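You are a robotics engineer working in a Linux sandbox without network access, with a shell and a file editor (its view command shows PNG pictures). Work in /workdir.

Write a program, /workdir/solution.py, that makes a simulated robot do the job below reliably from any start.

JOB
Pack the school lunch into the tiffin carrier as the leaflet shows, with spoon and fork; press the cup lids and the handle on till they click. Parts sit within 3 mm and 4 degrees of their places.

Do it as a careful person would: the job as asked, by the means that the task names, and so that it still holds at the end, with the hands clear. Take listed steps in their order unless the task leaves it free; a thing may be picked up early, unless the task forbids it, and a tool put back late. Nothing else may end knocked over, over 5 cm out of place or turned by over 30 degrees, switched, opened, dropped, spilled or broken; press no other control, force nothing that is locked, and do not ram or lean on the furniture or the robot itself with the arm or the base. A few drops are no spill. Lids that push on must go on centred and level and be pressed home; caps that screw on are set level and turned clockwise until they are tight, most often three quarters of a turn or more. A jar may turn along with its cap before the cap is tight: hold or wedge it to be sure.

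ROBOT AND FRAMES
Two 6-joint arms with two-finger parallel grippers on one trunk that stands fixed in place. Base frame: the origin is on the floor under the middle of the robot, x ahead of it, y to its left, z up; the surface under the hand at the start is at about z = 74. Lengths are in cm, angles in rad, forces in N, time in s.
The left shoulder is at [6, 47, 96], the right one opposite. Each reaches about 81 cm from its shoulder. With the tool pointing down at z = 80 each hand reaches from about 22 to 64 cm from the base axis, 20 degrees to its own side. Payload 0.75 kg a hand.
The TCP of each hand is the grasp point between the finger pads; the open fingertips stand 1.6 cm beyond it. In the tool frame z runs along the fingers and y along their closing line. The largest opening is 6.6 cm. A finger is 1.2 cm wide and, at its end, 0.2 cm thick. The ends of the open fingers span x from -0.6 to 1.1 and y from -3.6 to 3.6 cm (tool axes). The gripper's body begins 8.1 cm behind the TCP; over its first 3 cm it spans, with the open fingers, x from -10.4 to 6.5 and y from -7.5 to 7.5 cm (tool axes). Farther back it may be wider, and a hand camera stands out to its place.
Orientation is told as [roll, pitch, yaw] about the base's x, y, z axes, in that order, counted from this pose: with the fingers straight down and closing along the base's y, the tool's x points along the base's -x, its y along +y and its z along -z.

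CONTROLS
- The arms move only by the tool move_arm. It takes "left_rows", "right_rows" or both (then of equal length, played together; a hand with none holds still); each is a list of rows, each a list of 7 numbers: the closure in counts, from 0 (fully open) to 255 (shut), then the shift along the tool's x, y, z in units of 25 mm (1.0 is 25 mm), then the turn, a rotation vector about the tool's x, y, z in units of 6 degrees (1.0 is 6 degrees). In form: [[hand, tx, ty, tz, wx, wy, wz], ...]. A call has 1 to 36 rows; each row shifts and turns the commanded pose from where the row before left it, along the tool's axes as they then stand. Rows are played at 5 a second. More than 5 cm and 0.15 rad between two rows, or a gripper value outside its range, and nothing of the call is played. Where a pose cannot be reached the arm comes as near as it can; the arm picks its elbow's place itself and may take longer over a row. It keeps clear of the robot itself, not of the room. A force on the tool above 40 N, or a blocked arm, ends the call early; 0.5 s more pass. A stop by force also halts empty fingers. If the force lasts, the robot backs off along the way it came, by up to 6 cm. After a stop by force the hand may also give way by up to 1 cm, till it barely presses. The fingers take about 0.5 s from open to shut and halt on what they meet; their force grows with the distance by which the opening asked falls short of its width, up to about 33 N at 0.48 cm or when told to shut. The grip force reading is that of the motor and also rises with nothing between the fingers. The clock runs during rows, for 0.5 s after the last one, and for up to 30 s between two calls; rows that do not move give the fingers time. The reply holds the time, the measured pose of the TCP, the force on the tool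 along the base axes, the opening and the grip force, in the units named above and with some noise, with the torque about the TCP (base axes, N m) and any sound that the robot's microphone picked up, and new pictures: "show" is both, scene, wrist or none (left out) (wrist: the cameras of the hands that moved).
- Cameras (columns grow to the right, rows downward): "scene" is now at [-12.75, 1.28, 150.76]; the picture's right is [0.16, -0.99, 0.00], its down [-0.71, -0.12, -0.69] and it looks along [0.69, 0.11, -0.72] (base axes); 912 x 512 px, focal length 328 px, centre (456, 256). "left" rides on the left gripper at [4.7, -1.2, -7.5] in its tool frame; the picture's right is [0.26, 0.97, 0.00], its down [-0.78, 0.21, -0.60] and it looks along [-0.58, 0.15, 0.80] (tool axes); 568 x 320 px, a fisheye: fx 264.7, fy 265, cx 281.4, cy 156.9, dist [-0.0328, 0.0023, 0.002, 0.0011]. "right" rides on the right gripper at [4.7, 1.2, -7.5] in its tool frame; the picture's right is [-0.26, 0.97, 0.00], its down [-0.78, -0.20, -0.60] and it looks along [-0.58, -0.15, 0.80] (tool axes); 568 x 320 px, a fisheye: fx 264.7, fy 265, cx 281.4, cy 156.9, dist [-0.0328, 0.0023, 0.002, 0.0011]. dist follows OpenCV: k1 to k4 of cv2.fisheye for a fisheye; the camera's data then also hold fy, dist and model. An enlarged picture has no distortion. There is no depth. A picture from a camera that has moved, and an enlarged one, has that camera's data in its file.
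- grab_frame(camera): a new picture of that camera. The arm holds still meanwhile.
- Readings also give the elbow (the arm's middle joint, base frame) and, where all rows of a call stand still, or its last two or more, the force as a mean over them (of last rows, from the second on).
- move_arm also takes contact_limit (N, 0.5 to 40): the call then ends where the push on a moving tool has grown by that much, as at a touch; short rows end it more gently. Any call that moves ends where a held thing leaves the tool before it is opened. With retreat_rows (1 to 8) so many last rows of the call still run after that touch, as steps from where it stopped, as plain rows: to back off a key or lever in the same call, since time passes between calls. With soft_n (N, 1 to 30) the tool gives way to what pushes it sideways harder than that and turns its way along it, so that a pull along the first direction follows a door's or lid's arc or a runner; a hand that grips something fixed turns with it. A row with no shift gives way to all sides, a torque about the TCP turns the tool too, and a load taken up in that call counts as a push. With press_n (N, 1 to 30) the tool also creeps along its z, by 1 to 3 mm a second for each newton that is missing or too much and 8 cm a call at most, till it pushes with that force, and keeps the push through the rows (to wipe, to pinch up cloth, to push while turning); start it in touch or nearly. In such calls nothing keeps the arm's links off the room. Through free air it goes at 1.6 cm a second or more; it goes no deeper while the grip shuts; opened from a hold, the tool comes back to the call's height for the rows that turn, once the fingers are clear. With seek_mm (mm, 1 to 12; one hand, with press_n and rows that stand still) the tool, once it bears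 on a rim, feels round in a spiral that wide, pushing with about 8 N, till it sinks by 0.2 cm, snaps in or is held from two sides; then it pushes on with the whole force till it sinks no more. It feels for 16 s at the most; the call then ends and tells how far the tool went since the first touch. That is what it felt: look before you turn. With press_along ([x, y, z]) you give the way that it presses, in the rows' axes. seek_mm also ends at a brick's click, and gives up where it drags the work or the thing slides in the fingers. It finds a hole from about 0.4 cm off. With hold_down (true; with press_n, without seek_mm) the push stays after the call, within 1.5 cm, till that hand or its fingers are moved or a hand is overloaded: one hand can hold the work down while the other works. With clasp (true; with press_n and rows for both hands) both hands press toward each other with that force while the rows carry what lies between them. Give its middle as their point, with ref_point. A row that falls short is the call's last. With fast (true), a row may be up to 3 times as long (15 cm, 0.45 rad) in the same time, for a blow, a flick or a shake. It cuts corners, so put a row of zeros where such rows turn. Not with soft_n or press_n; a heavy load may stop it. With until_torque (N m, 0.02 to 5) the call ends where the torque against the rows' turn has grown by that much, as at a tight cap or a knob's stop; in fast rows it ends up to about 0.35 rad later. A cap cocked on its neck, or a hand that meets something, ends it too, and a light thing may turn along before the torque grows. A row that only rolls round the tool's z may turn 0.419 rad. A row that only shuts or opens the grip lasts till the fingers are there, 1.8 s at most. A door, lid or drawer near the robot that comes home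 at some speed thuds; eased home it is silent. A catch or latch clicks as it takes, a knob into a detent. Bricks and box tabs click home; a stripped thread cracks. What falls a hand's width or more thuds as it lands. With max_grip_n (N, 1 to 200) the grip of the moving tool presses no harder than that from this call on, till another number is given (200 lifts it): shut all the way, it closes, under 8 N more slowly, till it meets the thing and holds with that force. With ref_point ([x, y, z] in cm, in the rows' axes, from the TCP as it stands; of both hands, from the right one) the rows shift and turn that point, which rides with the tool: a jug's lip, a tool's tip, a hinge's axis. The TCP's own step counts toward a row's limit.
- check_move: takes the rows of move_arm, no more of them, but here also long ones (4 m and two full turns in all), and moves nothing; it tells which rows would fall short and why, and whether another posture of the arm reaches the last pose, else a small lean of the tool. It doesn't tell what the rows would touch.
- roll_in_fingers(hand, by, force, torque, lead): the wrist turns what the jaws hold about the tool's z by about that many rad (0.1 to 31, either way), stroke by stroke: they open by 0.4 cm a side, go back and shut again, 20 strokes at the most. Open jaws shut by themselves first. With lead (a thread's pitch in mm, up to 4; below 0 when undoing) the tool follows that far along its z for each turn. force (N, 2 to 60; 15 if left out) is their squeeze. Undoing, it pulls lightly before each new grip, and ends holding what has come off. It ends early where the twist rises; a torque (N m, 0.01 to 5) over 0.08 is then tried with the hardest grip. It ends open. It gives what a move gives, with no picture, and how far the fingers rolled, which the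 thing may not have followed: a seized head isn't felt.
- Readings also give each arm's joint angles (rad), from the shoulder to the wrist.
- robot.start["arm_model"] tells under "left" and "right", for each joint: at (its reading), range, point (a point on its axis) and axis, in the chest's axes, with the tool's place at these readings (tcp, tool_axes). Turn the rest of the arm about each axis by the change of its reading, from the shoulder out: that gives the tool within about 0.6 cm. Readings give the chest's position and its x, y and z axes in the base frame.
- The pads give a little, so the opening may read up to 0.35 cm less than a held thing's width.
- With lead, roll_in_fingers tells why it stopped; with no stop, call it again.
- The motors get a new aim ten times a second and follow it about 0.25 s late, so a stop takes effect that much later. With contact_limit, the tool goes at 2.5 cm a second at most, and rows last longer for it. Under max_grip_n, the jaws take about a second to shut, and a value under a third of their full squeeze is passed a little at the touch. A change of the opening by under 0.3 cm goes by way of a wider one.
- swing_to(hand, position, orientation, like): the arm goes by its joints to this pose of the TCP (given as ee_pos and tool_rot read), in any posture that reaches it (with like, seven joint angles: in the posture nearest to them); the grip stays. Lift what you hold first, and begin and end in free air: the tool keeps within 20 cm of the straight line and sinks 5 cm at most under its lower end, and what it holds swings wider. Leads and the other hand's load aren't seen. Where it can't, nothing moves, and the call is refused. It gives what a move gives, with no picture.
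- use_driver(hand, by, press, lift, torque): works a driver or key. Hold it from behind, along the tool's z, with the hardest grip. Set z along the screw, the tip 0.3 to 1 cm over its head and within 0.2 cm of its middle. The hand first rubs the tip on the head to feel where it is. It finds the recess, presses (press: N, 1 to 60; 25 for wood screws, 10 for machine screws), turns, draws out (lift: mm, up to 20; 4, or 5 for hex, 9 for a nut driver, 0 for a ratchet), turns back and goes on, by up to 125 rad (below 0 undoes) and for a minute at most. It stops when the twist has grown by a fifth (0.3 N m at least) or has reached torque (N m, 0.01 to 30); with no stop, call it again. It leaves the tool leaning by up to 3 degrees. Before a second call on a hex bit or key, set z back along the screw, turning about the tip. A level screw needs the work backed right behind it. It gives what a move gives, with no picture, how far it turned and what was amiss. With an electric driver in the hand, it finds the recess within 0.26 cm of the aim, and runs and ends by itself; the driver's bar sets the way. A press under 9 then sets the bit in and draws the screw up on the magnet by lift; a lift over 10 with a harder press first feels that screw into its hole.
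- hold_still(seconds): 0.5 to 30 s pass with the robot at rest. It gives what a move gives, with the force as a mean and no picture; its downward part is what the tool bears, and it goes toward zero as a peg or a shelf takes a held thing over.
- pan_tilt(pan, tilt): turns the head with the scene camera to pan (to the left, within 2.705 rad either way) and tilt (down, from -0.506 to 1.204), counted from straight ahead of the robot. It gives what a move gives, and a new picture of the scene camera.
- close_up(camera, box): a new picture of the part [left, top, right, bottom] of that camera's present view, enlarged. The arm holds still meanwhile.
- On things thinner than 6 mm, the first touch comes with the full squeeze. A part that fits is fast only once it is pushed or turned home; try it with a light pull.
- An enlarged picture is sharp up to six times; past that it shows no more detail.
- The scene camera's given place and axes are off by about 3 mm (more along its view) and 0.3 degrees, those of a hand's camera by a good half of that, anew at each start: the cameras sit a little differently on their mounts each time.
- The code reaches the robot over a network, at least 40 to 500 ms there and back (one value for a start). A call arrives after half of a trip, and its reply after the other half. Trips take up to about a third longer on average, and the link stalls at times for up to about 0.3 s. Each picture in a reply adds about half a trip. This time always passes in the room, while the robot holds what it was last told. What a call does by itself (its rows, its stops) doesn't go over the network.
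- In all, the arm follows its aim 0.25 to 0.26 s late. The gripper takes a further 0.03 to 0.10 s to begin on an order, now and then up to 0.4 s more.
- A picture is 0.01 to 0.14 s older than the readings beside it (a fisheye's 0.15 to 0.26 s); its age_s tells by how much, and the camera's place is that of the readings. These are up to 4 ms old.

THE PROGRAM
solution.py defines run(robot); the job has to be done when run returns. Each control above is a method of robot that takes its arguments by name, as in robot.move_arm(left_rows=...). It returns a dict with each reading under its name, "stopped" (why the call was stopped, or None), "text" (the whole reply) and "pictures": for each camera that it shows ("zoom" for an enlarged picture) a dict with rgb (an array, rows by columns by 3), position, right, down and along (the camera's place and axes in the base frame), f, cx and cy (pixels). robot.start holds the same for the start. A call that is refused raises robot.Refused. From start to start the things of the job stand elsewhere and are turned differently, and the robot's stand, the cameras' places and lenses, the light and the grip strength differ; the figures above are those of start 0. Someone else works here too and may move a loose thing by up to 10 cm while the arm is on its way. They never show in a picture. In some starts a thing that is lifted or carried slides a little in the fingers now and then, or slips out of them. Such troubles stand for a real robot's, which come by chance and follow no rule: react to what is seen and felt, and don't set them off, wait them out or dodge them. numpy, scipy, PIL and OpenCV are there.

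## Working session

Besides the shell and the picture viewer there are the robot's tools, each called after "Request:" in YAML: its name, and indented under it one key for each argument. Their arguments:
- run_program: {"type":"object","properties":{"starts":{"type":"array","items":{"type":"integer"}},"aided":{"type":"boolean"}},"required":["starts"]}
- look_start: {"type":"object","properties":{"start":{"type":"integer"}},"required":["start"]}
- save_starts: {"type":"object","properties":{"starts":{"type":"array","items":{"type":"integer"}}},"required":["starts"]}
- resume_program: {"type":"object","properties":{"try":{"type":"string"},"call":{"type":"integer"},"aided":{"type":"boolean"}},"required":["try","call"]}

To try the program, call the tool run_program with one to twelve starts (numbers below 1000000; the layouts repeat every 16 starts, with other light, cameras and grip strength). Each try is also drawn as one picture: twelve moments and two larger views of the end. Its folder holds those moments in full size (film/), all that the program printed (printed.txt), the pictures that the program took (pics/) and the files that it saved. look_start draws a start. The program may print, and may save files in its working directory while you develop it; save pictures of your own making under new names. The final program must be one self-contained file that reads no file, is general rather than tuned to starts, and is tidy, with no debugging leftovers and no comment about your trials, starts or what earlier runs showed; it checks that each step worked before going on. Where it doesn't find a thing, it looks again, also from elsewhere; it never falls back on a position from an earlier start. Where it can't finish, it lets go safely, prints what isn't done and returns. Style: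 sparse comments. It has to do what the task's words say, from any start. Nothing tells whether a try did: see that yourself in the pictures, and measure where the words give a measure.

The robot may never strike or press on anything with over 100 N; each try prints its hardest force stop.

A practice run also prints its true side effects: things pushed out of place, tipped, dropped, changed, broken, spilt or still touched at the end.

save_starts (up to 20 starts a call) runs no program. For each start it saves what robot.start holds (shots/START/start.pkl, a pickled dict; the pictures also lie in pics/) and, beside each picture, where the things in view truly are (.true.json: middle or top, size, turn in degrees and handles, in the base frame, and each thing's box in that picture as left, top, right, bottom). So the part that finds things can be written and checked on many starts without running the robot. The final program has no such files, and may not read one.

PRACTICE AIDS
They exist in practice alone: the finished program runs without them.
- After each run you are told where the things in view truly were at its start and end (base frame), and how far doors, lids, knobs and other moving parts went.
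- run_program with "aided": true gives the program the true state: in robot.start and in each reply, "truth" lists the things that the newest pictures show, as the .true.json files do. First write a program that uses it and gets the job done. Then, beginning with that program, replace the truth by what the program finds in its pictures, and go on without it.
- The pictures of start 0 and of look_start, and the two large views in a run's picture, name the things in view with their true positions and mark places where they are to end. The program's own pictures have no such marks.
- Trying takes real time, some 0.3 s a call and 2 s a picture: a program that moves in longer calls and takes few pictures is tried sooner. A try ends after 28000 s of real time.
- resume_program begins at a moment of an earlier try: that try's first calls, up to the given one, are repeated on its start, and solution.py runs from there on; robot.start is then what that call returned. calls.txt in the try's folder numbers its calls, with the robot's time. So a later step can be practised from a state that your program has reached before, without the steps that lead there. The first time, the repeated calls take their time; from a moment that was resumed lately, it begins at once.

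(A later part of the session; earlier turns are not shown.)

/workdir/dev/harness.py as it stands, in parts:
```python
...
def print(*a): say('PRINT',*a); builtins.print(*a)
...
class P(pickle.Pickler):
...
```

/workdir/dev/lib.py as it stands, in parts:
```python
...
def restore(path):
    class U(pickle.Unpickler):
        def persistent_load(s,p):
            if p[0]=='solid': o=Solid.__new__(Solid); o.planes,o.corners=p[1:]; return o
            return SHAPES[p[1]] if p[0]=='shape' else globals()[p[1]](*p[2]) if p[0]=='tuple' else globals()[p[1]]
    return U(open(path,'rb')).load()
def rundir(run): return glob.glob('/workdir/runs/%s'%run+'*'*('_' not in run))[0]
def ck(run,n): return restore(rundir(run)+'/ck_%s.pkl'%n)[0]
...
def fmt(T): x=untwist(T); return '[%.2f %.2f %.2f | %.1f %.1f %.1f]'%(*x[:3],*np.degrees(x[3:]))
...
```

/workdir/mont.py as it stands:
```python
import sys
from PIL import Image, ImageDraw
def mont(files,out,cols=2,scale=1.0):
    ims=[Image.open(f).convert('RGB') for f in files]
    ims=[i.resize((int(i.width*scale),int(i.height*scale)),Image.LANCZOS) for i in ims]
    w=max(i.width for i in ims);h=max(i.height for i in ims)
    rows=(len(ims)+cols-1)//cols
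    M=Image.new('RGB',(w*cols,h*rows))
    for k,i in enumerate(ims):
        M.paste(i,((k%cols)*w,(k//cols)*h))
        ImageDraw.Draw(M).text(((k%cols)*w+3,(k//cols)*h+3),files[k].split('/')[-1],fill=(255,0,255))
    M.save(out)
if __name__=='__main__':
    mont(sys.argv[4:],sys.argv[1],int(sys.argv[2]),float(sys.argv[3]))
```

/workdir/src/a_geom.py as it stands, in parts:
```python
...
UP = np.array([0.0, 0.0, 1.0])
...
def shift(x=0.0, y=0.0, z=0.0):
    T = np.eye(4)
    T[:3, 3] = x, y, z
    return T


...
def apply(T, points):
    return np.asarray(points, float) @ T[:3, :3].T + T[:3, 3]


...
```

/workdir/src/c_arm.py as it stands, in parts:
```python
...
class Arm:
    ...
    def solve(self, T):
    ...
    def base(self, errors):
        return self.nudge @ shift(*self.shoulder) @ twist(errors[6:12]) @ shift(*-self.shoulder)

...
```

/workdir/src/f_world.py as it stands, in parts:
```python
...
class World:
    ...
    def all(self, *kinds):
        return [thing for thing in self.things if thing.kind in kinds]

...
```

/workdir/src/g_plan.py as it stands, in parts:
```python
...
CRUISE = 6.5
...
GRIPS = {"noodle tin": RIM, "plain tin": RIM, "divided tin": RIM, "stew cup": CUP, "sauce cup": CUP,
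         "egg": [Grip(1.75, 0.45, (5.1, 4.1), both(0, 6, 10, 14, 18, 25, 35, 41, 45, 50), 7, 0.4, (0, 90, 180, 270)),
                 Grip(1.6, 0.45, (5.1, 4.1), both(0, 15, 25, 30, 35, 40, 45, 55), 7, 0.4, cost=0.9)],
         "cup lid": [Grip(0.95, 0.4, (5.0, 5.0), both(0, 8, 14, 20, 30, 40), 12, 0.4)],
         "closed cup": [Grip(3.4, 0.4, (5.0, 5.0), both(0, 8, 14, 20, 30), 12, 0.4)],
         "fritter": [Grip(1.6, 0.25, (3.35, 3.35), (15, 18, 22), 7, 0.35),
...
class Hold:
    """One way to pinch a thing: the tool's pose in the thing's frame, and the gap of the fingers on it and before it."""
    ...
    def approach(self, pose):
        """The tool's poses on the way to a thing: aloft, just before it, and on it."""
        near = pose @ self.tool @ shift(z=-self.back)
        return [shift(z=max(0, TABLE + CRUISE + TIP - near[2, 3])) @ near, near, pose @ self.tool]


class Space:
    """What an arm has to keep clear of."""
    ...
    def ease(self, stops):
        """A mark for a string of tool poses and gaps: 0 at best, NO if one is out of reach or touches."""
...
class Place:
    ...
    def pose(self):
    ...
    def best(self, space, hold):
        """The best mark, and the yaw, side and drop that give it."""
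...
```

```bash
cd /workdir; sed -n '/^ 5[3-9][0-9] .*TAKE left lid/,/^ 64[0-9] /p' runs/025_start2/log.txt | grep -v "settle True\|CHECKP" | cut -c1-220 | head -48; grep "TAKE\|PUT\|PRINT" runs/025_start2/log.txt | tail -9 | cut -c1-120
```

```text
 540 1044.8 TAKE left lid [40.  6. 74.] lean 0 w 2.6/4.4
 544 1052.2   fit f0544 cam [-0.11 -0.12 0.34 | 0.1 0.1 -0.0] lid 0.95/184 [0.40 0.20 0.05 | -0.0 -0.0 -0.0]
 545 1054.5   move z6.6 [0.01 0.04 -0.00 | -0.1 0.0 -0.0] F [-3.6, 2.8, 0.9]
 547 1054.5   fit f0547 cam [0.02 0.01 0.10 | 0.0 0.0 -0.0] lid 0.87/165 [0.06 -0.01 -0.03 | 0.0 -0.0 -0.0]
 548 1057.3   move z3.4 [0.07 -0.03 0.00 | -0.2 -0.0 -0.0] F [-0.2, -0.4, 2.6]
 549 1059.0   shut 2.49 32.7
 550 1061.3   move z9.9 [-0.04 -0.06 0.07 | 0.2 0.1 0.3] F [-0.3, -0.5, -4.9]
 552 1061.3   fit f0552 cam [0.02 0.10 -0.15 | -0.0 -0.0 -0.0] lid 0.89/122 [0.05 -0.00 0.43 | -0.5 -0.5 -0.0]
 552 1061.3   fit f0552 cam [0.06 0.10 -0.04 | -0.0 0.0 -0.0] lid 0.91/122 [-0.04 0.06 0.11 | -0.2 -0.2 0.0]
 552 1061.3   grip off [-0.01 -0.02 0.58 | -0.7 -0.6 -0.0] gap 2.43
 552 1061.3 PUT lid [52.84 23.53 89.38] way 2.97 (0, -5, 0.4) 0
 555 1067.2   fit f0555 cam [-0.11 -0.09 0.03 | -0.1 -0.2 -0.0] lid 0.88/144 [0.02 -0.16 0.09 | -0.2 -0.4 -0.0] frame 0.76/223 [-0.00 0.05 0.00 | 0.0 -0.0 -0.3] divided tin 0.80/96 [0.09 -0.02 0.00 | -0.0 0.0 0.0]
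 557 1071.8   move z20.5 [-0.00 0.02 -0.07 | 0.2 0.3 -0.2] F [-13.9, 7.4, -3.2]
 558 1073.1   move z20.3 [-0.06 0.03 -0.05 | 0.1 0.2 -0.0] F [-10.9, 5.4, -2.4]
 560 1073.1   fit f0560 cam [0.02 -0.01 0.03 | -0.1 -0.0 -0.1] lid 0.83/135 [0.02 0.04 0.02 | 0.2 -0.3 0.0] frame 0.70/307 [-0.02 -0.01 0.00 | -0.0 0.0 0.1] divided tin 0.66/115 [-0.04 0.04 -0.00 | 0.0 -0.0 -0.2]
 562 1077.2   move z19.1 [-0.02 0.05 -0.81 | 0.1 0.5 0.1] F [3.0, -0.5, 14.4]
 563 1078.4   move z20.3 [-0.08 0.21 0.04 | 0.1 -0.0 0.3] F [-12.7, 6.7, -2.0]
 563 1078.4   lower False (0, 0)
 566 1079.5   fit f0566 cam [0.03 -0.01 0.01 | -0.1 0.0 -0.1] lid 0.85/133 [0.05 0.01 -0.02 | -0.8 -2.5 -0.0] frame 0.67/305 [0.00 -0.01 0.00 | -0.0 0.0 -0.0] divided tin 0.68/117 [0.09 0.02 0.00 | -0.0 -0.0 0.1]
 573 1088.7   move z19.0 [0.00 0.04 -0.75 | 0.2 0.5 0.0] F [11.0, -7.1, 5.0]
 574 1090.0   move z20.2 [-0.05 0.07 -0.16 | 0.2 0.4 0.1] F [-13.8, 7.2, -3.0]
 574 1090.0   lower False (0, 0)
 576 1090.0   fit f0576 cam [0.01 -0.03 0.01 | -0.0 0.0 -0.0] lid 0.82/132 [0.07 -0.01 0.02 | -0.2 -1.9 0.0] frame 0.70/305 [-0.00 0.01 0.00 | -0.0 0.0 0.1] divided tin 0.65/111 [0.07 0.01 0.00 | -0.0 -0.0 0.0]
 580 1096.1   move z19.0 [-0.05 -0.06 -0.80 | 0.2 0.5 -0.2] F [3.7, -2.6, 13.3]
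 581 1097.3   move z20.2 [-0.01 0.01 -0.01 | 0.2 -0.0 0.0] F [-10.4, 5.3, -2.9]
 581 1097.3   lower False (0.15, 0)
 582 1098.6   move z20.2 [0.02 0.03 0.17 | -0.1 -0.0 0.1] F [17.0, -8.5, 1.4]
 584 1098.6   fit f0584 cam [-0.01 0.02 0.02 | -0.0 0.0 -0.1] lid 0.79/141 [0.04 -0.01 -0.01 | -0.0 -2.9 0.0] frame 0.69/304 [0.00 -0.02 0.00 | -0.0 0.0 -0.2] divided tin 0.69/88 [0.05 -0.05 0.00 | 0.0 0.0 -0.0]
 584 1098.6   fit f0584 cam [-0.01 0.04 0.03 | -0.0 0.1 -0.1] lid 0.83/141 [0.02 0.03 -0.00 | 0.2 -0.4 0.0] frame 0.68/305 [-0.01 0.02 0.00 | -0.0 0.0 -0.0] divided tin 0.73/82 [0.06 -0.01 0.00 | 0.0 0.0 -0.0]
 587 1103.9   move z19.0 [-0.06 0.07 -0.63 | 0.2 0.5 0.0] F [-6.4, 2.7, 5.8]
 588 1105.2   move z20.2 [0.07 0.05 0.27 | -0.0 -0.2 -0.0] F [17.7, -9.9, 1.0]
 588 1105.2   lower False (-0.15, 0)
 591 1106.2   fit f0591 cam [-0.02 -0.04 -0.01 | 0.0 0.1 -0.1] lid 0.79/136 [0.07 -0.00 -0.00 | -0.4 -0.8 -0.1] frame 0.65/306 [0.01 -0.00 0.00 | -0.0 0.0 -0.0] divided tin 0.71/96 [-0.02 0.08 0.00 | -0.0 0.0 -0.0]
 593 1110.0   move z19.0 [0.08 0.04 -0.62 | 0.0 0.2 -0.1] F [-3.3, 1.0, 8.5]
 594 1111.3   move z20.2 [-0.13 0.20 -0.58 | 0.6 0.9 -0.1] F [15.5, -8.5, 0.6]
 594 1111.3   lower False (0, 0.18)
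 595 1112.6   move z20.2 [0.04 -0.14 -0.08 | -0.1 0.2 -0.1] F [17.8, -8.4, 0.7]
 597 1112.6   fit f0597 cam [-0.01 0.05 0.01 | 0.0 0.0 -0.0] lid 0.79/143 [-0.03 -0.03 0.00 | -0.7 0.2 -0.1] frame 0.66/292 [-0.01 0.02 0.00 | -0.0 0.0 0.1] divided tin 0.79/71 [0.02 -0.04 -0.00 | 0.0 -0.0 -0.0]
 603 1121.1   move z19.0 [-0.06 -0.04 -0.61 | 0.1 0.8 -0.2] F [-2.3, 0.6, 8.7]
 603 1121.1   lower True (0, -0.18)
 604 1122.3 PRINT Trying again: a straight move is out of reach.
 604 1122.3 TRUTH frame [53.0, 22.5, 83.8] yaw -90.0 tilt 0.0 mine [52.96 23.56] -89.1 | lid [-0.1  0. ] z[15.4 18.2] yaw -82 tilt 0 | divided tin [0.  0.1] z[10.4 16. ] yaw -180 tilt 0 | fritter [-2.3  2.3] z[11.2 14.1]
 604 1122.3 TAKE left lid [53.05 23.56 89.38] lean 0 w 2.6/3.1
 608 1126.0   fit f0608 cam [-0.12 0.01 0.09 | -0.1 -0.1 -0.2] frame 0.70/408 [0.01 -0.02 0.00 | -0.0 0.0 -0.5] stand 1.00/88 [-0.00 0.00 -0.00 | 0.0 -0.0 -0.0] handle 0.91/186 [-0.01 -0.01 0.01 | 0.0 0.0 -0.0] tray 1.00
 609 1128.4   move z21.9 [0.04 0.03 0.09 | 0.0 0.2 0.0] F [-2.2, 1.2, 1.8]
 611 1128.4   fit f0611 cam [0.11 -0.07 0.39 | 0.1 0.0 -0.0] lid 0.66/181 [0.14 -0.12 0.00 | -0.0 -0.0 0.0]
 613 1132.5   move z18.7 [-0.21 0.02 0.00 | 0.4 0.3 -0.0] F [1.2, -1.8, 2.4]
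 615 1135.2   shut 2.47 32.9
 680 1218.9 PUT spoon [52.9  31.13 82.48] way 3.14 (-1.8, 0, 0.4) 0
 731 1289.4 TAKE right fork [ 41.48 -10.8   74.6 ] lean 0 w 0.2/2.0
 745 1305.0 PUT fork [ 34.93 -10.95  74.6 ] way 0.00 () 0
 865 1423.6 PRINT Trying again: the fork does not go into its place.
 866 1426.1 PUT fork [ 34.56 -10.92  74.6 ] way 0.00 () 0
 928 1494.4 TAKE left fork [ 34.23 -11.09  74.6 ] lean 30 w 2.2/4.0
 934 1503.3 PRINT Trying again: the fork is not where it was.
 962 1618.0 PRINT Stopping: I can't find: fork
 962 1618.0 PRINT left: ['fork']
```

```bash
cd /workdir; ls runs/025_start2/f0[78]*.jpg | tr '\n' ' ' | sed 's#runs/025_start2/##g'; grep -n "PUT fork" runs/025_start2/log.txt; sed -n '/TAKE right fork/,+16p' runs/025_start2/log.txt | cut -c1-200 | head -24
```

```text
f0702.jpg f0706.jpg f0715.jpg f0719.jpg f0725.jpg f0730.jpg f0735.jpg f0737.jpg f0745.jpg f0748.jpg f0755.jpg f0762.jpg f0767.jpg f0776.jpg f0781.jpg f0785.jpg f0789.jpg f0798.jpg f0802.jpg f0809.jpg f0814.jpg f0822.jpg f0827.jpg f0831.jpg f0839.jpg f0848.jpg f0852.jpg f0856.jpg f0860.jpg f0864.jpg f0869.jpg f0874.jpg f0883.jpg f0890.jpg f0899.jpg 649: 745 1305.0 PUT fork [ 34.93 -10.95  74.6 ] way 0.00 () 0
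743: 866 1426.1 PUT fork [ 34.56 -10.92  74.6 ] way 0.00 () 0
 731 1289.4 TAKE right fork [ 41.48 -10.8   74.6 ] lean 0 w 0.2/2.0
 735 1294.1   fit f0735 cam [-0.02 0.02 0.09 | -0.0 -0.2 0.3] frame 0.64/365 [0.02 -0.06 0.00 | 0.0 0.0 0.1] stand 0.99/126 [-0.10 -0.01 0.00 | 0.0 0.0 0.1] tray 1.00/130 [-0.02 0.02 -0.00 | 0.0 0.0 0
 737 1294.1   fit f0737 cam [-0.06 -0.04 -0.03 | 0.0 -0.0 -0.0] fork 0.50/178 [0.06 0.07 0.00 | 0.0 -0.7 0.1]
 739 1297.8   settle True 2 [-0.11 0.10 -0.10 | 0.5 -0.8 0.2]
 740 1299.9   move z13.4 [-0.12 0.13 -0.03 | 0.1 -0.3 0.3] F [0.3, 1.1, 2.8]
 741 1301.0   settle True 1 [0.09 0.07 -0.00 | -0.1 -0.8 -0.1]
 742 1302.7   shut 0.19 33.8
 743 1305.0   move z19.9 [-0.04 0.09 0.10 | -0.0 -0.3 0.1] F [-0.5, -0.3, -3.5]
 745 1305.0   fit f0745 cam [0.10 -0.00 -0.00 | 0.0 0.0 -0.0] fork 0.76/197 [-0.19 0.02 -0.00 | -0.6 -0.7 -0.0]
 745 1305.0   grip off [0.01 -0.20 -0.03 | -0.2 -1.3 0.2] gap 0.19
 745 1305.0 PUT fork [ 34.93 -10.95  74.6 ] way 0.00 () 0
 748 1307.8   fit f0748 cam [-0.08 0.03 0.04 | -0.1 0.1 0.1] fork 0.57/192 [-0.02 -0.17 0.00 | -0.4 0.3 -0.0] stand 0.98/138 [0.00 -0.00 0.02 | 0.0 -0.0 0.1]
 750 1310.7   settle True 2 [0.06 0.07 -0.12 | 0.3 -0.5 -0.1]
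 751 1312.4   move z16.7 [0.07 0.12 0.03 | 0.1 -0.4 -0.0] F [0.7, 1.4, 2.8]
 753 1314.6   settle True 2 [0.06 -0.11 0.06 | -0.3 -0.3 0.0]
 755 1314.6   fit f0755 cam [0.03 0.02 0.04 | -0.0 0.0 0.0] fork 0.66/191 [-0.04 -0.02 -0.00 | -0.1 -0.1 -0.0] stand 1.00/133 [0.01 0.00 -0.00 | -0.0 -0.0 -0.1]
 759 1319.7   settle True 4 [-0.03 0.00 0.01 | -0.4 -0.0 -0.0]
```

```bash
cd /workdir/dev; export OMP_NUM_THREADS=1 OPENBLAS_NUM_THREADS=1; ls ../runs/025_start2/ck_7* ; cat > t72.py <<'E'
from t21 import *
J=ck('025_start2',730); W=J.world; P=J.places[-1]; t=W.all('fork')[0]; L=J.left; print(fmt(t.pose),fmt(P.pose))
for give in (0,):
  S=Space(W,J.left,[t],give=give)
  for g in GRIPS['fork']:
    for a in g.angles:
      for s in (1,-1):
        rows=[]
        for lean in (25,30,35,40,45,50,55,60,65,75):
            h=Hold(g,s*lean,a,1.8); T=[*h.approach(t.pose),shift(z=CRUISE)@t.pose@h.tool]
            q=[L.solve(inv(L.base(L.errors))@x) for x in T]; b=min(-1 if x is None else x[2]-L.errors[2]-L.crook for x in q)
            m=S.ease([(x,h.wide) for x in T[2::-1]]+[(T[3],h.width)]); pb=P.best(S,h)
            if b>0: rows.append('%d:b%.2f %.1f/%.1f'%(lean,b,m,pb[0]))
        if rows: print(g.z,a,s,' '.join(rows))
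for n in (552,560,566,576,597):
    d=restore(rundir('025_start2')+'/f%04d.pkl'%n); print(n,[(t['centre'],t['foot_top_z'],t['tilt']) for t in d['truth'] if 'carrier lid' in t['name']],fmt(d['groups'][0].things[0].pose))
for n in (755,762,776,781,789,798):
    d=restore(rundir('025_start2')+'/f%04d.pkl'%n); print(n,[(t['centre'],t['foot_top_z'],t['tilt']) for t in d['truth'] if 'fork' in t['name']],apply(d['groups'][0].things[0].pose,UP*6.5))
E
python3 t72.py; python3 ../mont.py ../pics/a.png 1 1 ../runs/025_start2/f0755.jpg ../runs/025_start2/f0762.jpg
```

```text
../runs/025_start2/ck_730.pkl
[41.48 -10.80 74.60 | 4.1 0.4 92.2] [53.23 15.94 82.48 | 0.0 0.0 -87.0]
10.9 0 1 45:b0.40 -0.2/-inf 50:b0.58 -0.1/-inf 55:b0.70 -0.1/-inf 60:b0.79 -0.1/-inf 65:b0.87 -0.1/-inf 75:b0.95 -0.1/-inf
10.9 180 -1 45:b0.32 -0.2/-inf 50:b0.53 -0.1/-inf 55:b0.66 -0.1/-inf 60:b0.77 -0.1/-inf 65:b0.84 -0.1/-inf 75:b0.94 -0.1/-inf
11.9 0 1 45:b0.36 -0.2/-inf 50:b0.55 -0.1/-inf 55:b0.68 -0.1/-inf 60:b0.78 -0.1/-inf 65:b0.85 -0.1/-inf 75:b0.95 -0.1/-inf
11.9 180 -1 45:b0.26 -inf/-2.2 50:b0.50 -0.1/-inf 55:b0.64 -0.1/-inf 60:b0.75 -0.1/-inf 65:b0.83 -0.1/-inf 75:b0.94 -0.1/-inf
552 [([40.5, 5.4, 81.3], [79.9, 82.8], 0)] [40.56 6.23 80.07 | -0.5 -0.6 49.8]
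560 [([53.2, 22.5, 91.4], [89.8, 93.0], 1)] [53.00 23.48 90.38 | -0.3 -0.1 81.5]
566 [([53.3, 22.5, 91.5], [90.0, 93.1], 1)] [53.02 23.49 90.47 | 0.2 -0.2 81.6]
576 [([53.2, 22.5, 91.5], [89.9, 93.1], 1)] [53.01 23.48 90.48 | -0.5 -0.2 81.3]
597 [([52.9, 22.7, 91.5], [90.1, 92.9], 0)] [52.81 23.72 90.40 | -1.8 -0.9 81.4]
755 [([34.3, -11.4, 84.3], [77.8, 90.8], 1)] [ 34.9  -10.89  84.4 ]
762 [([34.3, -11.4, 84.1], [77.6, 90.6], 1)] [ 35.14 -10.85  84.15]
776 [([34.6, -11.6, 84.1], [77.5, 90.6], 3)] [ 35.42 -10.98  84.09]
781 [([34.0, -11.1, 84.5], [77.9, 91.0], 4)] [ 34.84 -10.77  84.43]
789 [([33.9, -11.3, 84.6], [78.0, 91.2], 7)] [ 34.88 -10.95  84.46]
798 [([34.0, -11.5, 84.1], [77.5, 90.7], 8)] [ 35.01 -11.08  83.95]
```

View /workdir/pics/a.png

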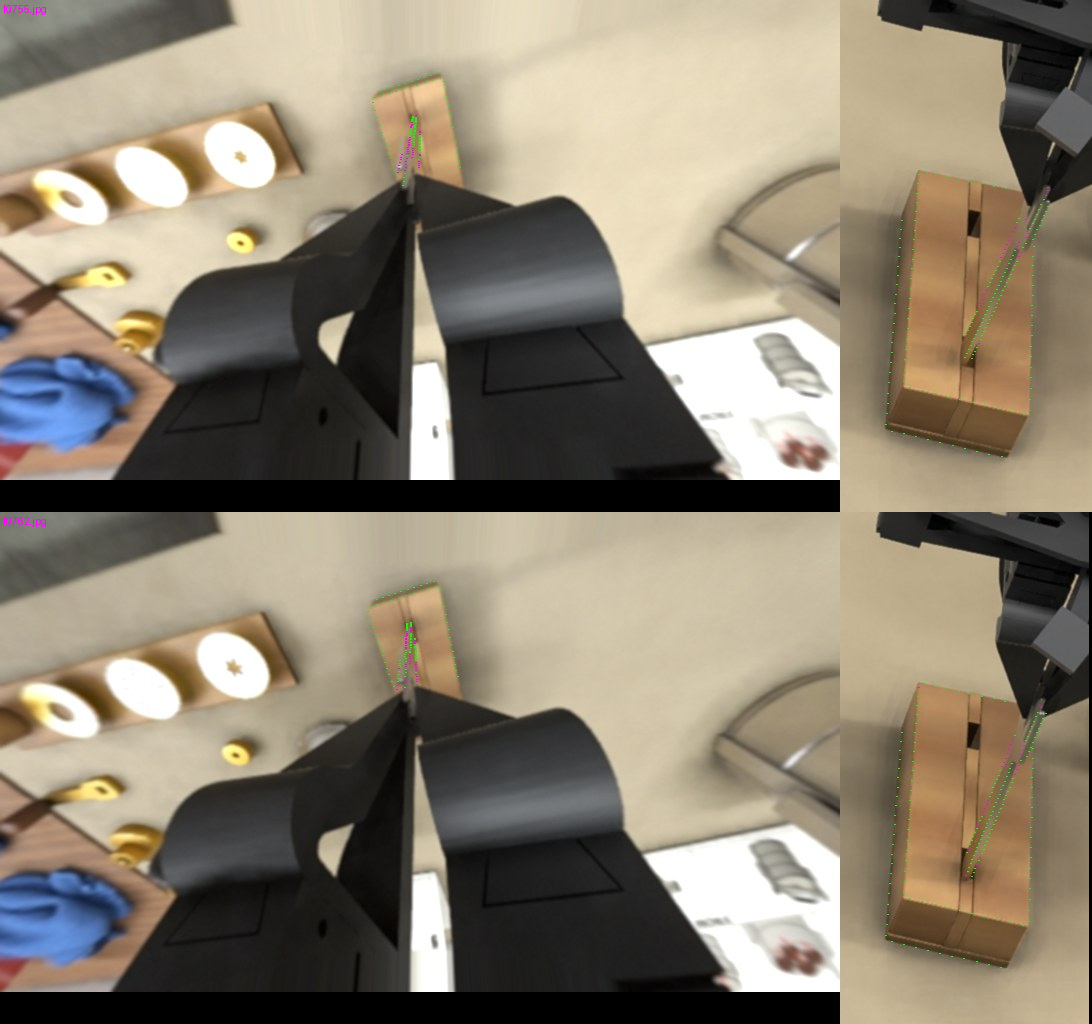

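```bash
cd /workdir; wc -l src/*.py
```

```text
    99 src/a_geom.py
   269 src/b_shapes.py
   277 src/c_arm.py
   281 src/d_vision.py
   193 src/e_find.py
   173 src/f_world.py
   311 src/g_plan.py
   544 src/h_job.py
  2147 total
Joints stick-slip (~0.7mm scatter); no injected noise. Fine-correct with the wrist joints only.
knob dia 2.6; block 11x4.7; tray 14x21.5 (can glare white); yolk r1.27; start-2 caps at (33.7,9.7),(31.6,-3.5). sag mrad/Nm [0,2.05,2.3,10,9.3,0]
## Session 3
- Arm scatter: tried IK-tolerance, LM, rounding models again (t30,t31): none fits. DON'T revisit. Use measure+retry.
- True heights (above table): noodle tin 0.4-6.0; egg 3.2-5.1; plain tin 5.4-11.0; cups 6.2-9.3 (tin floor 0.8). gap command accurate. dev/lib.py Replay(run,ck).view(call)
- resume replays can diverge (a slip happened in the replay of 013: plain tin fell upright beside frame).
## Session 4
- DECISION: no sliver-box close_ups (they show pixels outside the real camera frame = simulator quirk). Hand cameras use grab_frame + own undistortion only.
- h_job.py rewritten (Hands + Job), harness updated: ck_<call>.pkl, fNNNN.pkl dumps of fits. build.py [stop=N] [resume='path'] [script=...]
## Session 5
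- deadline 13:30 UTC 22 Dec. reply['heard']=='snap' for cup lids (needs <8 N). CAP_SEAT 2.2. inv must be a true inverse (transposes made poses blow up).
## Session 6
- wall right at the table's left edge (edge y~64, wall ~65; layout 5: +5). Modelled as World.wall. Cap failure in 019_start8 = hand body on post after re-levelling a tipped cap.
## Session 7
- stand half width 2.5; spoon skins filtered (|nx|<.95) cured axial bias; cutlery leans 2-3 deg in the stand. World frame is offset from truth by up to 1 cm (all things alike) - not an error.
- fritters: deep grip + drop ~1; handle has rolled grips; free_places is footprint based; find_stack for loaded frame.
```

```bash
cd /workdir; cat src/c_arm.py
```

```text
# ---------------------------------------------------------------- arms

DEAD_BAND = np.array([4.0, 12.5, 6.5, 1.5, 1.5, 5.0]) * 1e-3
GIVE = np.array([6.0, 2.05, 2.3, 10.0, 9.3, 10.0]) * 1e-5
STICK = np.array([1.3, 2.0, 3.0, 1.0, 1.0, 1.5]) * 1e-3


class Link:
    """The robot, with its newest readings, and whether something has clicked."""

    def __init__(self, robot):
        self.robot = robot
        self.now = robot.start
        self.clicked = False

    def call(self, name, **arguments):
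        try:
            reply = getattr(self.robot, name)(**arguments)
        except self.robot.Refused as why:
            raise Trouble(f"{name} was refused: {why}")
        if "left_ee_pos" in reply:
            self.now = reply
        self.clicked |= bool(re.search("click|snap", str(reply.get("heard"))))
        return reply


class Arm:
    # The likely size of an arm's errors: joint zeros, base shift and tilt, camera shift and turn.
    spread = np.r_[0.04, 0.02, 0.02, 0.07, 0.07, 0.07, 1.2, 1.2, 0.6, 0.004, 0.004, 1e-5, [0.17] * 3, [0.003] * 3]
    likely = 0

    def __init__(self, link, side):
        self.link, self.side = link, side
        self.sign = 1 if side == "right" else -1
        model = link.now["arm_model"][side]
        points = np.array(model["point"])
        self.shoulder = points[1] + link.now["chest position"]
        self.upper = np.linalg.norm(points[3] - points[1])
        self.fore = np.linalg.norm(points[5] - points[3])
        self.hand = np.linalg.norm(model["tcp"] - points[5])
        reach = points[3] - points[1]
        self.crook = np.arccos(reach[2] / self.upper) - model["at"][1]
        self.limits = np.delete(model["range"], 2, 0)
        self.mount = inv(self.read_pose()) @ camera_pose(link.now["pictures"][side])
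        self.errors = np.zeros(len(self.spread))
        self.nudge = np.eye(4)
        self.gain = None
        self.aim = self.read_pose()
        self.aim_known = False
        self.slack = np.zeros(6)
        self.bias = np.array([0, -0.0025, 0.001, 0, 0, 0])
        self.band = DEAD_BAND.copy()
        self.goal = self.read_joints()
        self.closure = 0
        self.load = None
        self.grip = None
        self.hold = None
        self.way_out = []
        self.push = 0.0
        self.push_point = (0, 0, TIP)

    def reading(self, name):
        return self.link.now[f"{self.side}_{name}"]

    @property
    def gap(self):
        return self.reading("finger_gap")

    def read_pose(self):
        T = shift(*self.reading("ee_pos"))
        T[:3, :3] = Rotation.from_euler("xyz", self.reading("tool_rot")).as_matrix()
        return T @ DOWN

    def read_joints(self):
        q = np.delete(self.reading("joint angles"), 2)
        fine = self.solve(self.read_pose())
        return fine if fine is not None and np.abs(fine - q).max() < 0.02 else q

    def chain(self, q):
        """Elbow, wrist and tool frames for these joint angles."""
        s = self.sign
        elbow = shift(*self.shoulder) @ turn(2, s * q[0]) @ turn(1, q[1] + self.crook) @ shift(z=self.upper)
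        wrist = elbow @ turn(1, q[2] - self.crook) @ shift(z=self.fore) @ turn(2, s * q[3])
        return elbow, wrist, wrist @ turn(1, q[4]) @ turn(2, s * q[5]) @ shift(z=self.hand)

    def solve(self, T):
        w = T[:3, 3] - T[:3, 2] * self.hand - self.shoulder
        cos = (w @ w - self.upper ** 2 - self.fore ** 2) / (2 * self.upper * self.fore)
        if abs(cos) >= 1:
            return None
        bend, waist = np.arccos(cos), np.arctan2(w[1], w[0])
        rise = np.arctan2(np.hypot(w[0], w[1]), w[2]) - np.arctan2(self.fore * np.sin(bend), self.upper + self.fore * cos)
        M = (turn(2, waist) @ turn(1, rise + bend)).T @ T
        return np.array([self.sign * waist, rise - self.crook, bend + self.crook, self.sign * np.arctan2(M[1, 2], M[0, 2]),
                         np.arccos(np.clip(M[2, 2], -1, 1)), self.sign * np.arctan2(M[2, 1], -M[2, 0])])

    def base(self, errors):
        return self.nudge @ shift(*self.shoulder) @ twist(errors[6:12]) @ shift(*-self.shoulder)

    def pose(self, q=None, errors=None):
        """Where the tool truly is."""
        q = self.read_joints() if q is None else q
        errors = self.errors if errors is None else errors
        return self.base(errors) @ self.chain(q + errors[:6])[2]

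    def eye(self, errors=None):
        return self.mount @ twist((self.errors if errors is None else errors)[12:])

    def camera(self, q, errors):
        return self.pose(q, errors) @ self.eye(errors)

    def solid(self, gap=None, pieces=None):
        return hand_solid(self.sign, round(self.gap if gap is None else gap, 1), pieces)

    def body(self):
        """The solids that make up the arm, and their poses."""
        q = self.read_joints()
        elbow, wrist, _ = (self.base(self.errors) @ T for T in self.chain(q + self.errors[:6]))
        return [(UPPER_ARM, elbow), (FOREARM, wrist), (self.solid(), self.pose(q))]

    def joints(self, T, bend=0.3):
        """Joint readings that put the tool truly at T; None if that is out of easy reach."""
        q = self.solve(inv(self.base(self.errors)) @ T)
        return q - self.errors[:6] if q is not None and self.easy(q - self.errors[:6], bend) else None

    def easy(self, q, bend=0.3):
        inside = (q > self.limits[:, 0] + 0.08).all() and (q < self.limits[:, 1] - 0.08).all()
        return inside and q[2] - self.crook > bend and 0.2 < q[4] < 2.05 and abs(q[3]) < 1.9

    def carrying(self, pose):
        """The tool's pose that has the load at this pose; at the end of the arm's reach the load leans a little."""
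        pivot, axis = shift(*pose[:3, 3]), unit(np.cross(pose[:3, 3] - self.shoulder, UP))
        for lean in np.arange(0, 0.12, 0.01):
            T = pivot @ twist(np.r_[0, 0, 0, lean * axis]) @ inv(pivot) @ pose @ inv(self.grip)
            if self.joints(T) is not None:
                return T
        raise Trouble(f"the {self.load.kind} can't be brought to where it should go")

    def levers(self, q, point=(0, 0, 0)):
        """How each joint moves and turns a point of the tool (6 x 6), and the arm's frames."""
        elbow, wrist, tool = frames = self.chain(q)
        pitch = wrist[:3, 1]
        axes = np.array([UP * self.sign, elbow[:3, 1], elbow[:3, 1], wrist[:3, 2] * self.sign, pitch, tool[:3, 2] * self.sign])
        arms = apply(tool, point) - [self.shoulder, self.shoulder, elbow[:3, 3], *[wrist[:3, 3]] * 3]
        return np.vstack([np.cross(axes, arms).T, axes.T]), frames

    def sag(self, q):
        """How far the joints give way under the arm's weight, its load and the push that it is to give."""
        moves, (elbow, wrist, _) = self.levers(q, (-0.7, 0, -10))
        upper, fore = np.hypot(*(elbow[:2, 3] - self.shoulder[:2])), np.hypot(*(wrist[:2, 3] - elbow[:2, 3]))
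        torque = -9.8 * moves[2] + [0, 12.7 * upper * np.sign(q[1] + self.crook) + 4.8 * fore, 4.8 * fore, 0, 0, 0]
        if self.load:
            torque -= self.load.shape.weight * self.levers(q, self.grip[:3, 3])[0][2]
        if self.push:
            torque += self.push * self.levers(q, self.push_point)[0][2]
        return GIVE * torque

    def send(self, poses, rest=1, **options):
        aims = [self.aim]
        for T in poses:
            aims += between(aims[-1], T, 4.8, 0.145)
        aims += aims[-1:] * rest
        for i in range(0, len(aims) - 1, 36):
            part = aims[i:i + 37]
            steps = [untwist(inv(A) @ B) / np.repeat([2.5, np.radians(6)], 3) for A, B in zip(part, part[1:])]
            reply = self.link.call("move_arm", **{f"{self.side}_rows": [[self.closure, *map(float, x)] for x in steps]}, **options)
            self.aim = part[-1]
            why = reply["stopped"] or "out of reach" in reply["text"] and "out of reach"
            if why:
                self.forget_aim()
                raise (Slipped if re.search("slip|left the|leaves", why) else Trouble)(f"the {self.side} arm was stopped: {why}")

    def forget_aim(self):
        self.goal = self.read_joints()
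        self.slack[:] = 0
        self.aim = self.chain(self.goal - self.sag(self.goal))[2]
        self.aim_known = False

    def command(self, q):
        """The pose to ask for so that the joints come to rest at q, in spite of sag and friction."""
        self.slack = np.clip(self.slack + (q - self.goal) / 0.001, -1, 1)
        self.goal = q
        return self.chain(q - self.sag(q) + self.bias + self.slack * self.band)[2]

    def learn(self, driven):
        """Updates sag and friction from where the joints that were driven through free air came to rest."""
        short = np.clip(self.goal - self.read_joints(), -0.008, 0.008) * driven * (np.abs(self.slack) > 0.9)
        self.bias += short * [0.1, 0.4, 0.3, 0.03, 0.05, 0.03]
        self.band = np.clip(self.band + short * self.slack * [0.15, 0.15, 0.15, 0.03, 0.03, 0.05], DEAD_BAND / 2, DEAD_BAND * 2)

    def follow(self, path, speed=3.0, free=True):
        """Plays a path of joint angles, at about `speed` cm a row, with an easy start and end."""
        self.goal = self.read_joints()
        path = np.array([self.goal, *path])
        tools = [self.chain(q)[2] for q in path]
        steps = np.array([untwist(inv(A) @ B) for A, B in zip(tools, tools[1:])])
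        cost = np.max([np.linalg.norm(steps[:, :3], axis=1) / speed,
                       np.linalg.norm(steps[:, 3:], axis=1) / np.minimum(0.11, 0.05 * speed),
                       np.abs(np.diff(path, axis=0)).max(1) / 0.15], axis=0)
        along = np.r_[0, np.cumsum(cost + 1e-6)]
        n = int(along[-1] + (1.5 if along[-1] > 1 else 0)) + 1
        pace = np.minimum(np.minimum(np.arange(n), np.arange(n)[::-1]) * 0.45 + 0.4, 1)
        marks = np.cumsum(pace) / pace.sum() * along[-1]
        knots = np.column_stack([np.interp(marks, along, column) for column in path.T])
        self.send([self.command(q) for q in knots], rest=2)
        if free:
            if np.linalg.norm(self.miss(self.pose(path[-1]))[:3]) > 1.4:
                self.goal, self.aim_known = self.read_joints(), False
                raise Trouble(f"the {self.side} arm is held up by something")
            self.learn(np.abs(path[-1] - path[0]) > 0.004)

    def line(self, T, start=None):
        start = self.pose() if start is None else start
        path = [self.joints(P, 0.15) for P in between(start, T)]
        if any(q is None for q in path) or np.abs(np.diff([self.joints(start, 0.1), *path], axis=0)).max() > 0.6:
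            raise Trouble("a straight move is out of reach")
        return path

    def move(self, T, speed=1.5, free=True):
        self.follow(self.line(T), speed, free)

    def miss(self, T, point=(0, 0, 0)):
        now = self.pose()
        return np.r_[apply(T, point) - apply(now, point), untwist(T @ inv(now))[3:]]

    def settle(self, T, point=(0, 0, 0), close=0.09, height=0.15, lean=0.02, yaw=0.02, tries=6):
        """Corrects by the readings till the tool's `point` is where T has it; joints that stick are moved only at need."""
        room = np.array([close, close, height, lean, lean, yaw])
        for attempt in range(tries + 1):
            miss = self.miss(T, point) / room
            if max(np.hypot(*miss[:2]), *np.abs(miss[2:])) < 1:
                return True
            if attempt == tries:
                return False
            q = self.read_joints()
            moves = self.levers(q + self.errors[:6], point)[0] / room[:, None]
            choices = []
            for used in itertools.product((False, True), repeat=6):
                part = moves * used
                step = np.linalg.solve(part.T @ part + np.eye(6), part.T @ miss)
                cost = np.sum((miss - part @ step) ** 2) + np.sum((part * STICK) ** 2)
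                choices.append((cost + (0 if any(used) else 1e9), used, step))
            _, used, step = min(choices, key=lambda choice: choice[0])
            self.slack, self.goal = np.where(used, np.sign(step), self.slack / 2), q + step
            self.send([self.command(self.goal)])
            self.learn(used)

    def anchor(self):
        """In free air: gives the arm a known aim again."""
        if not self.aim_known:
            self.swing(self.goal)

    def swing(self, q):
        self.goal = q
        self.slack[:] = 0
        self.aim = self.chain(q - self.sag(q))[2]
        rpy = Rotation.from_matrix((self.aim @ DOWN)[:3, :3]).as_euler("xyz")
        self.link.call("swing_to", hand=self.side, position=self.aim[:3, 3].tolist(), orientation=rpy.tolist(),
                       like=np.insert(q, 2, 0).tolist())
        self.aim_known = True

    def open(self, gap=FULL_GAP):
        self.closure = int(np.clip(round(255 * (1 - gap / FULL_GAP)), 0, 255))
        self.send([], rest=2)

    def shut(self, force):
        self.closure = 255
        self.send([], rest=4, max_grip_n=force)


def camera_pose(picture):
    u, _, v = np.linalg.svd(np.column_stack([picture[k] for k in ("right", "down", "along")]))
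    T = shift(*picture["position"])
    T[:3, :3] = u @ v
    return T
```

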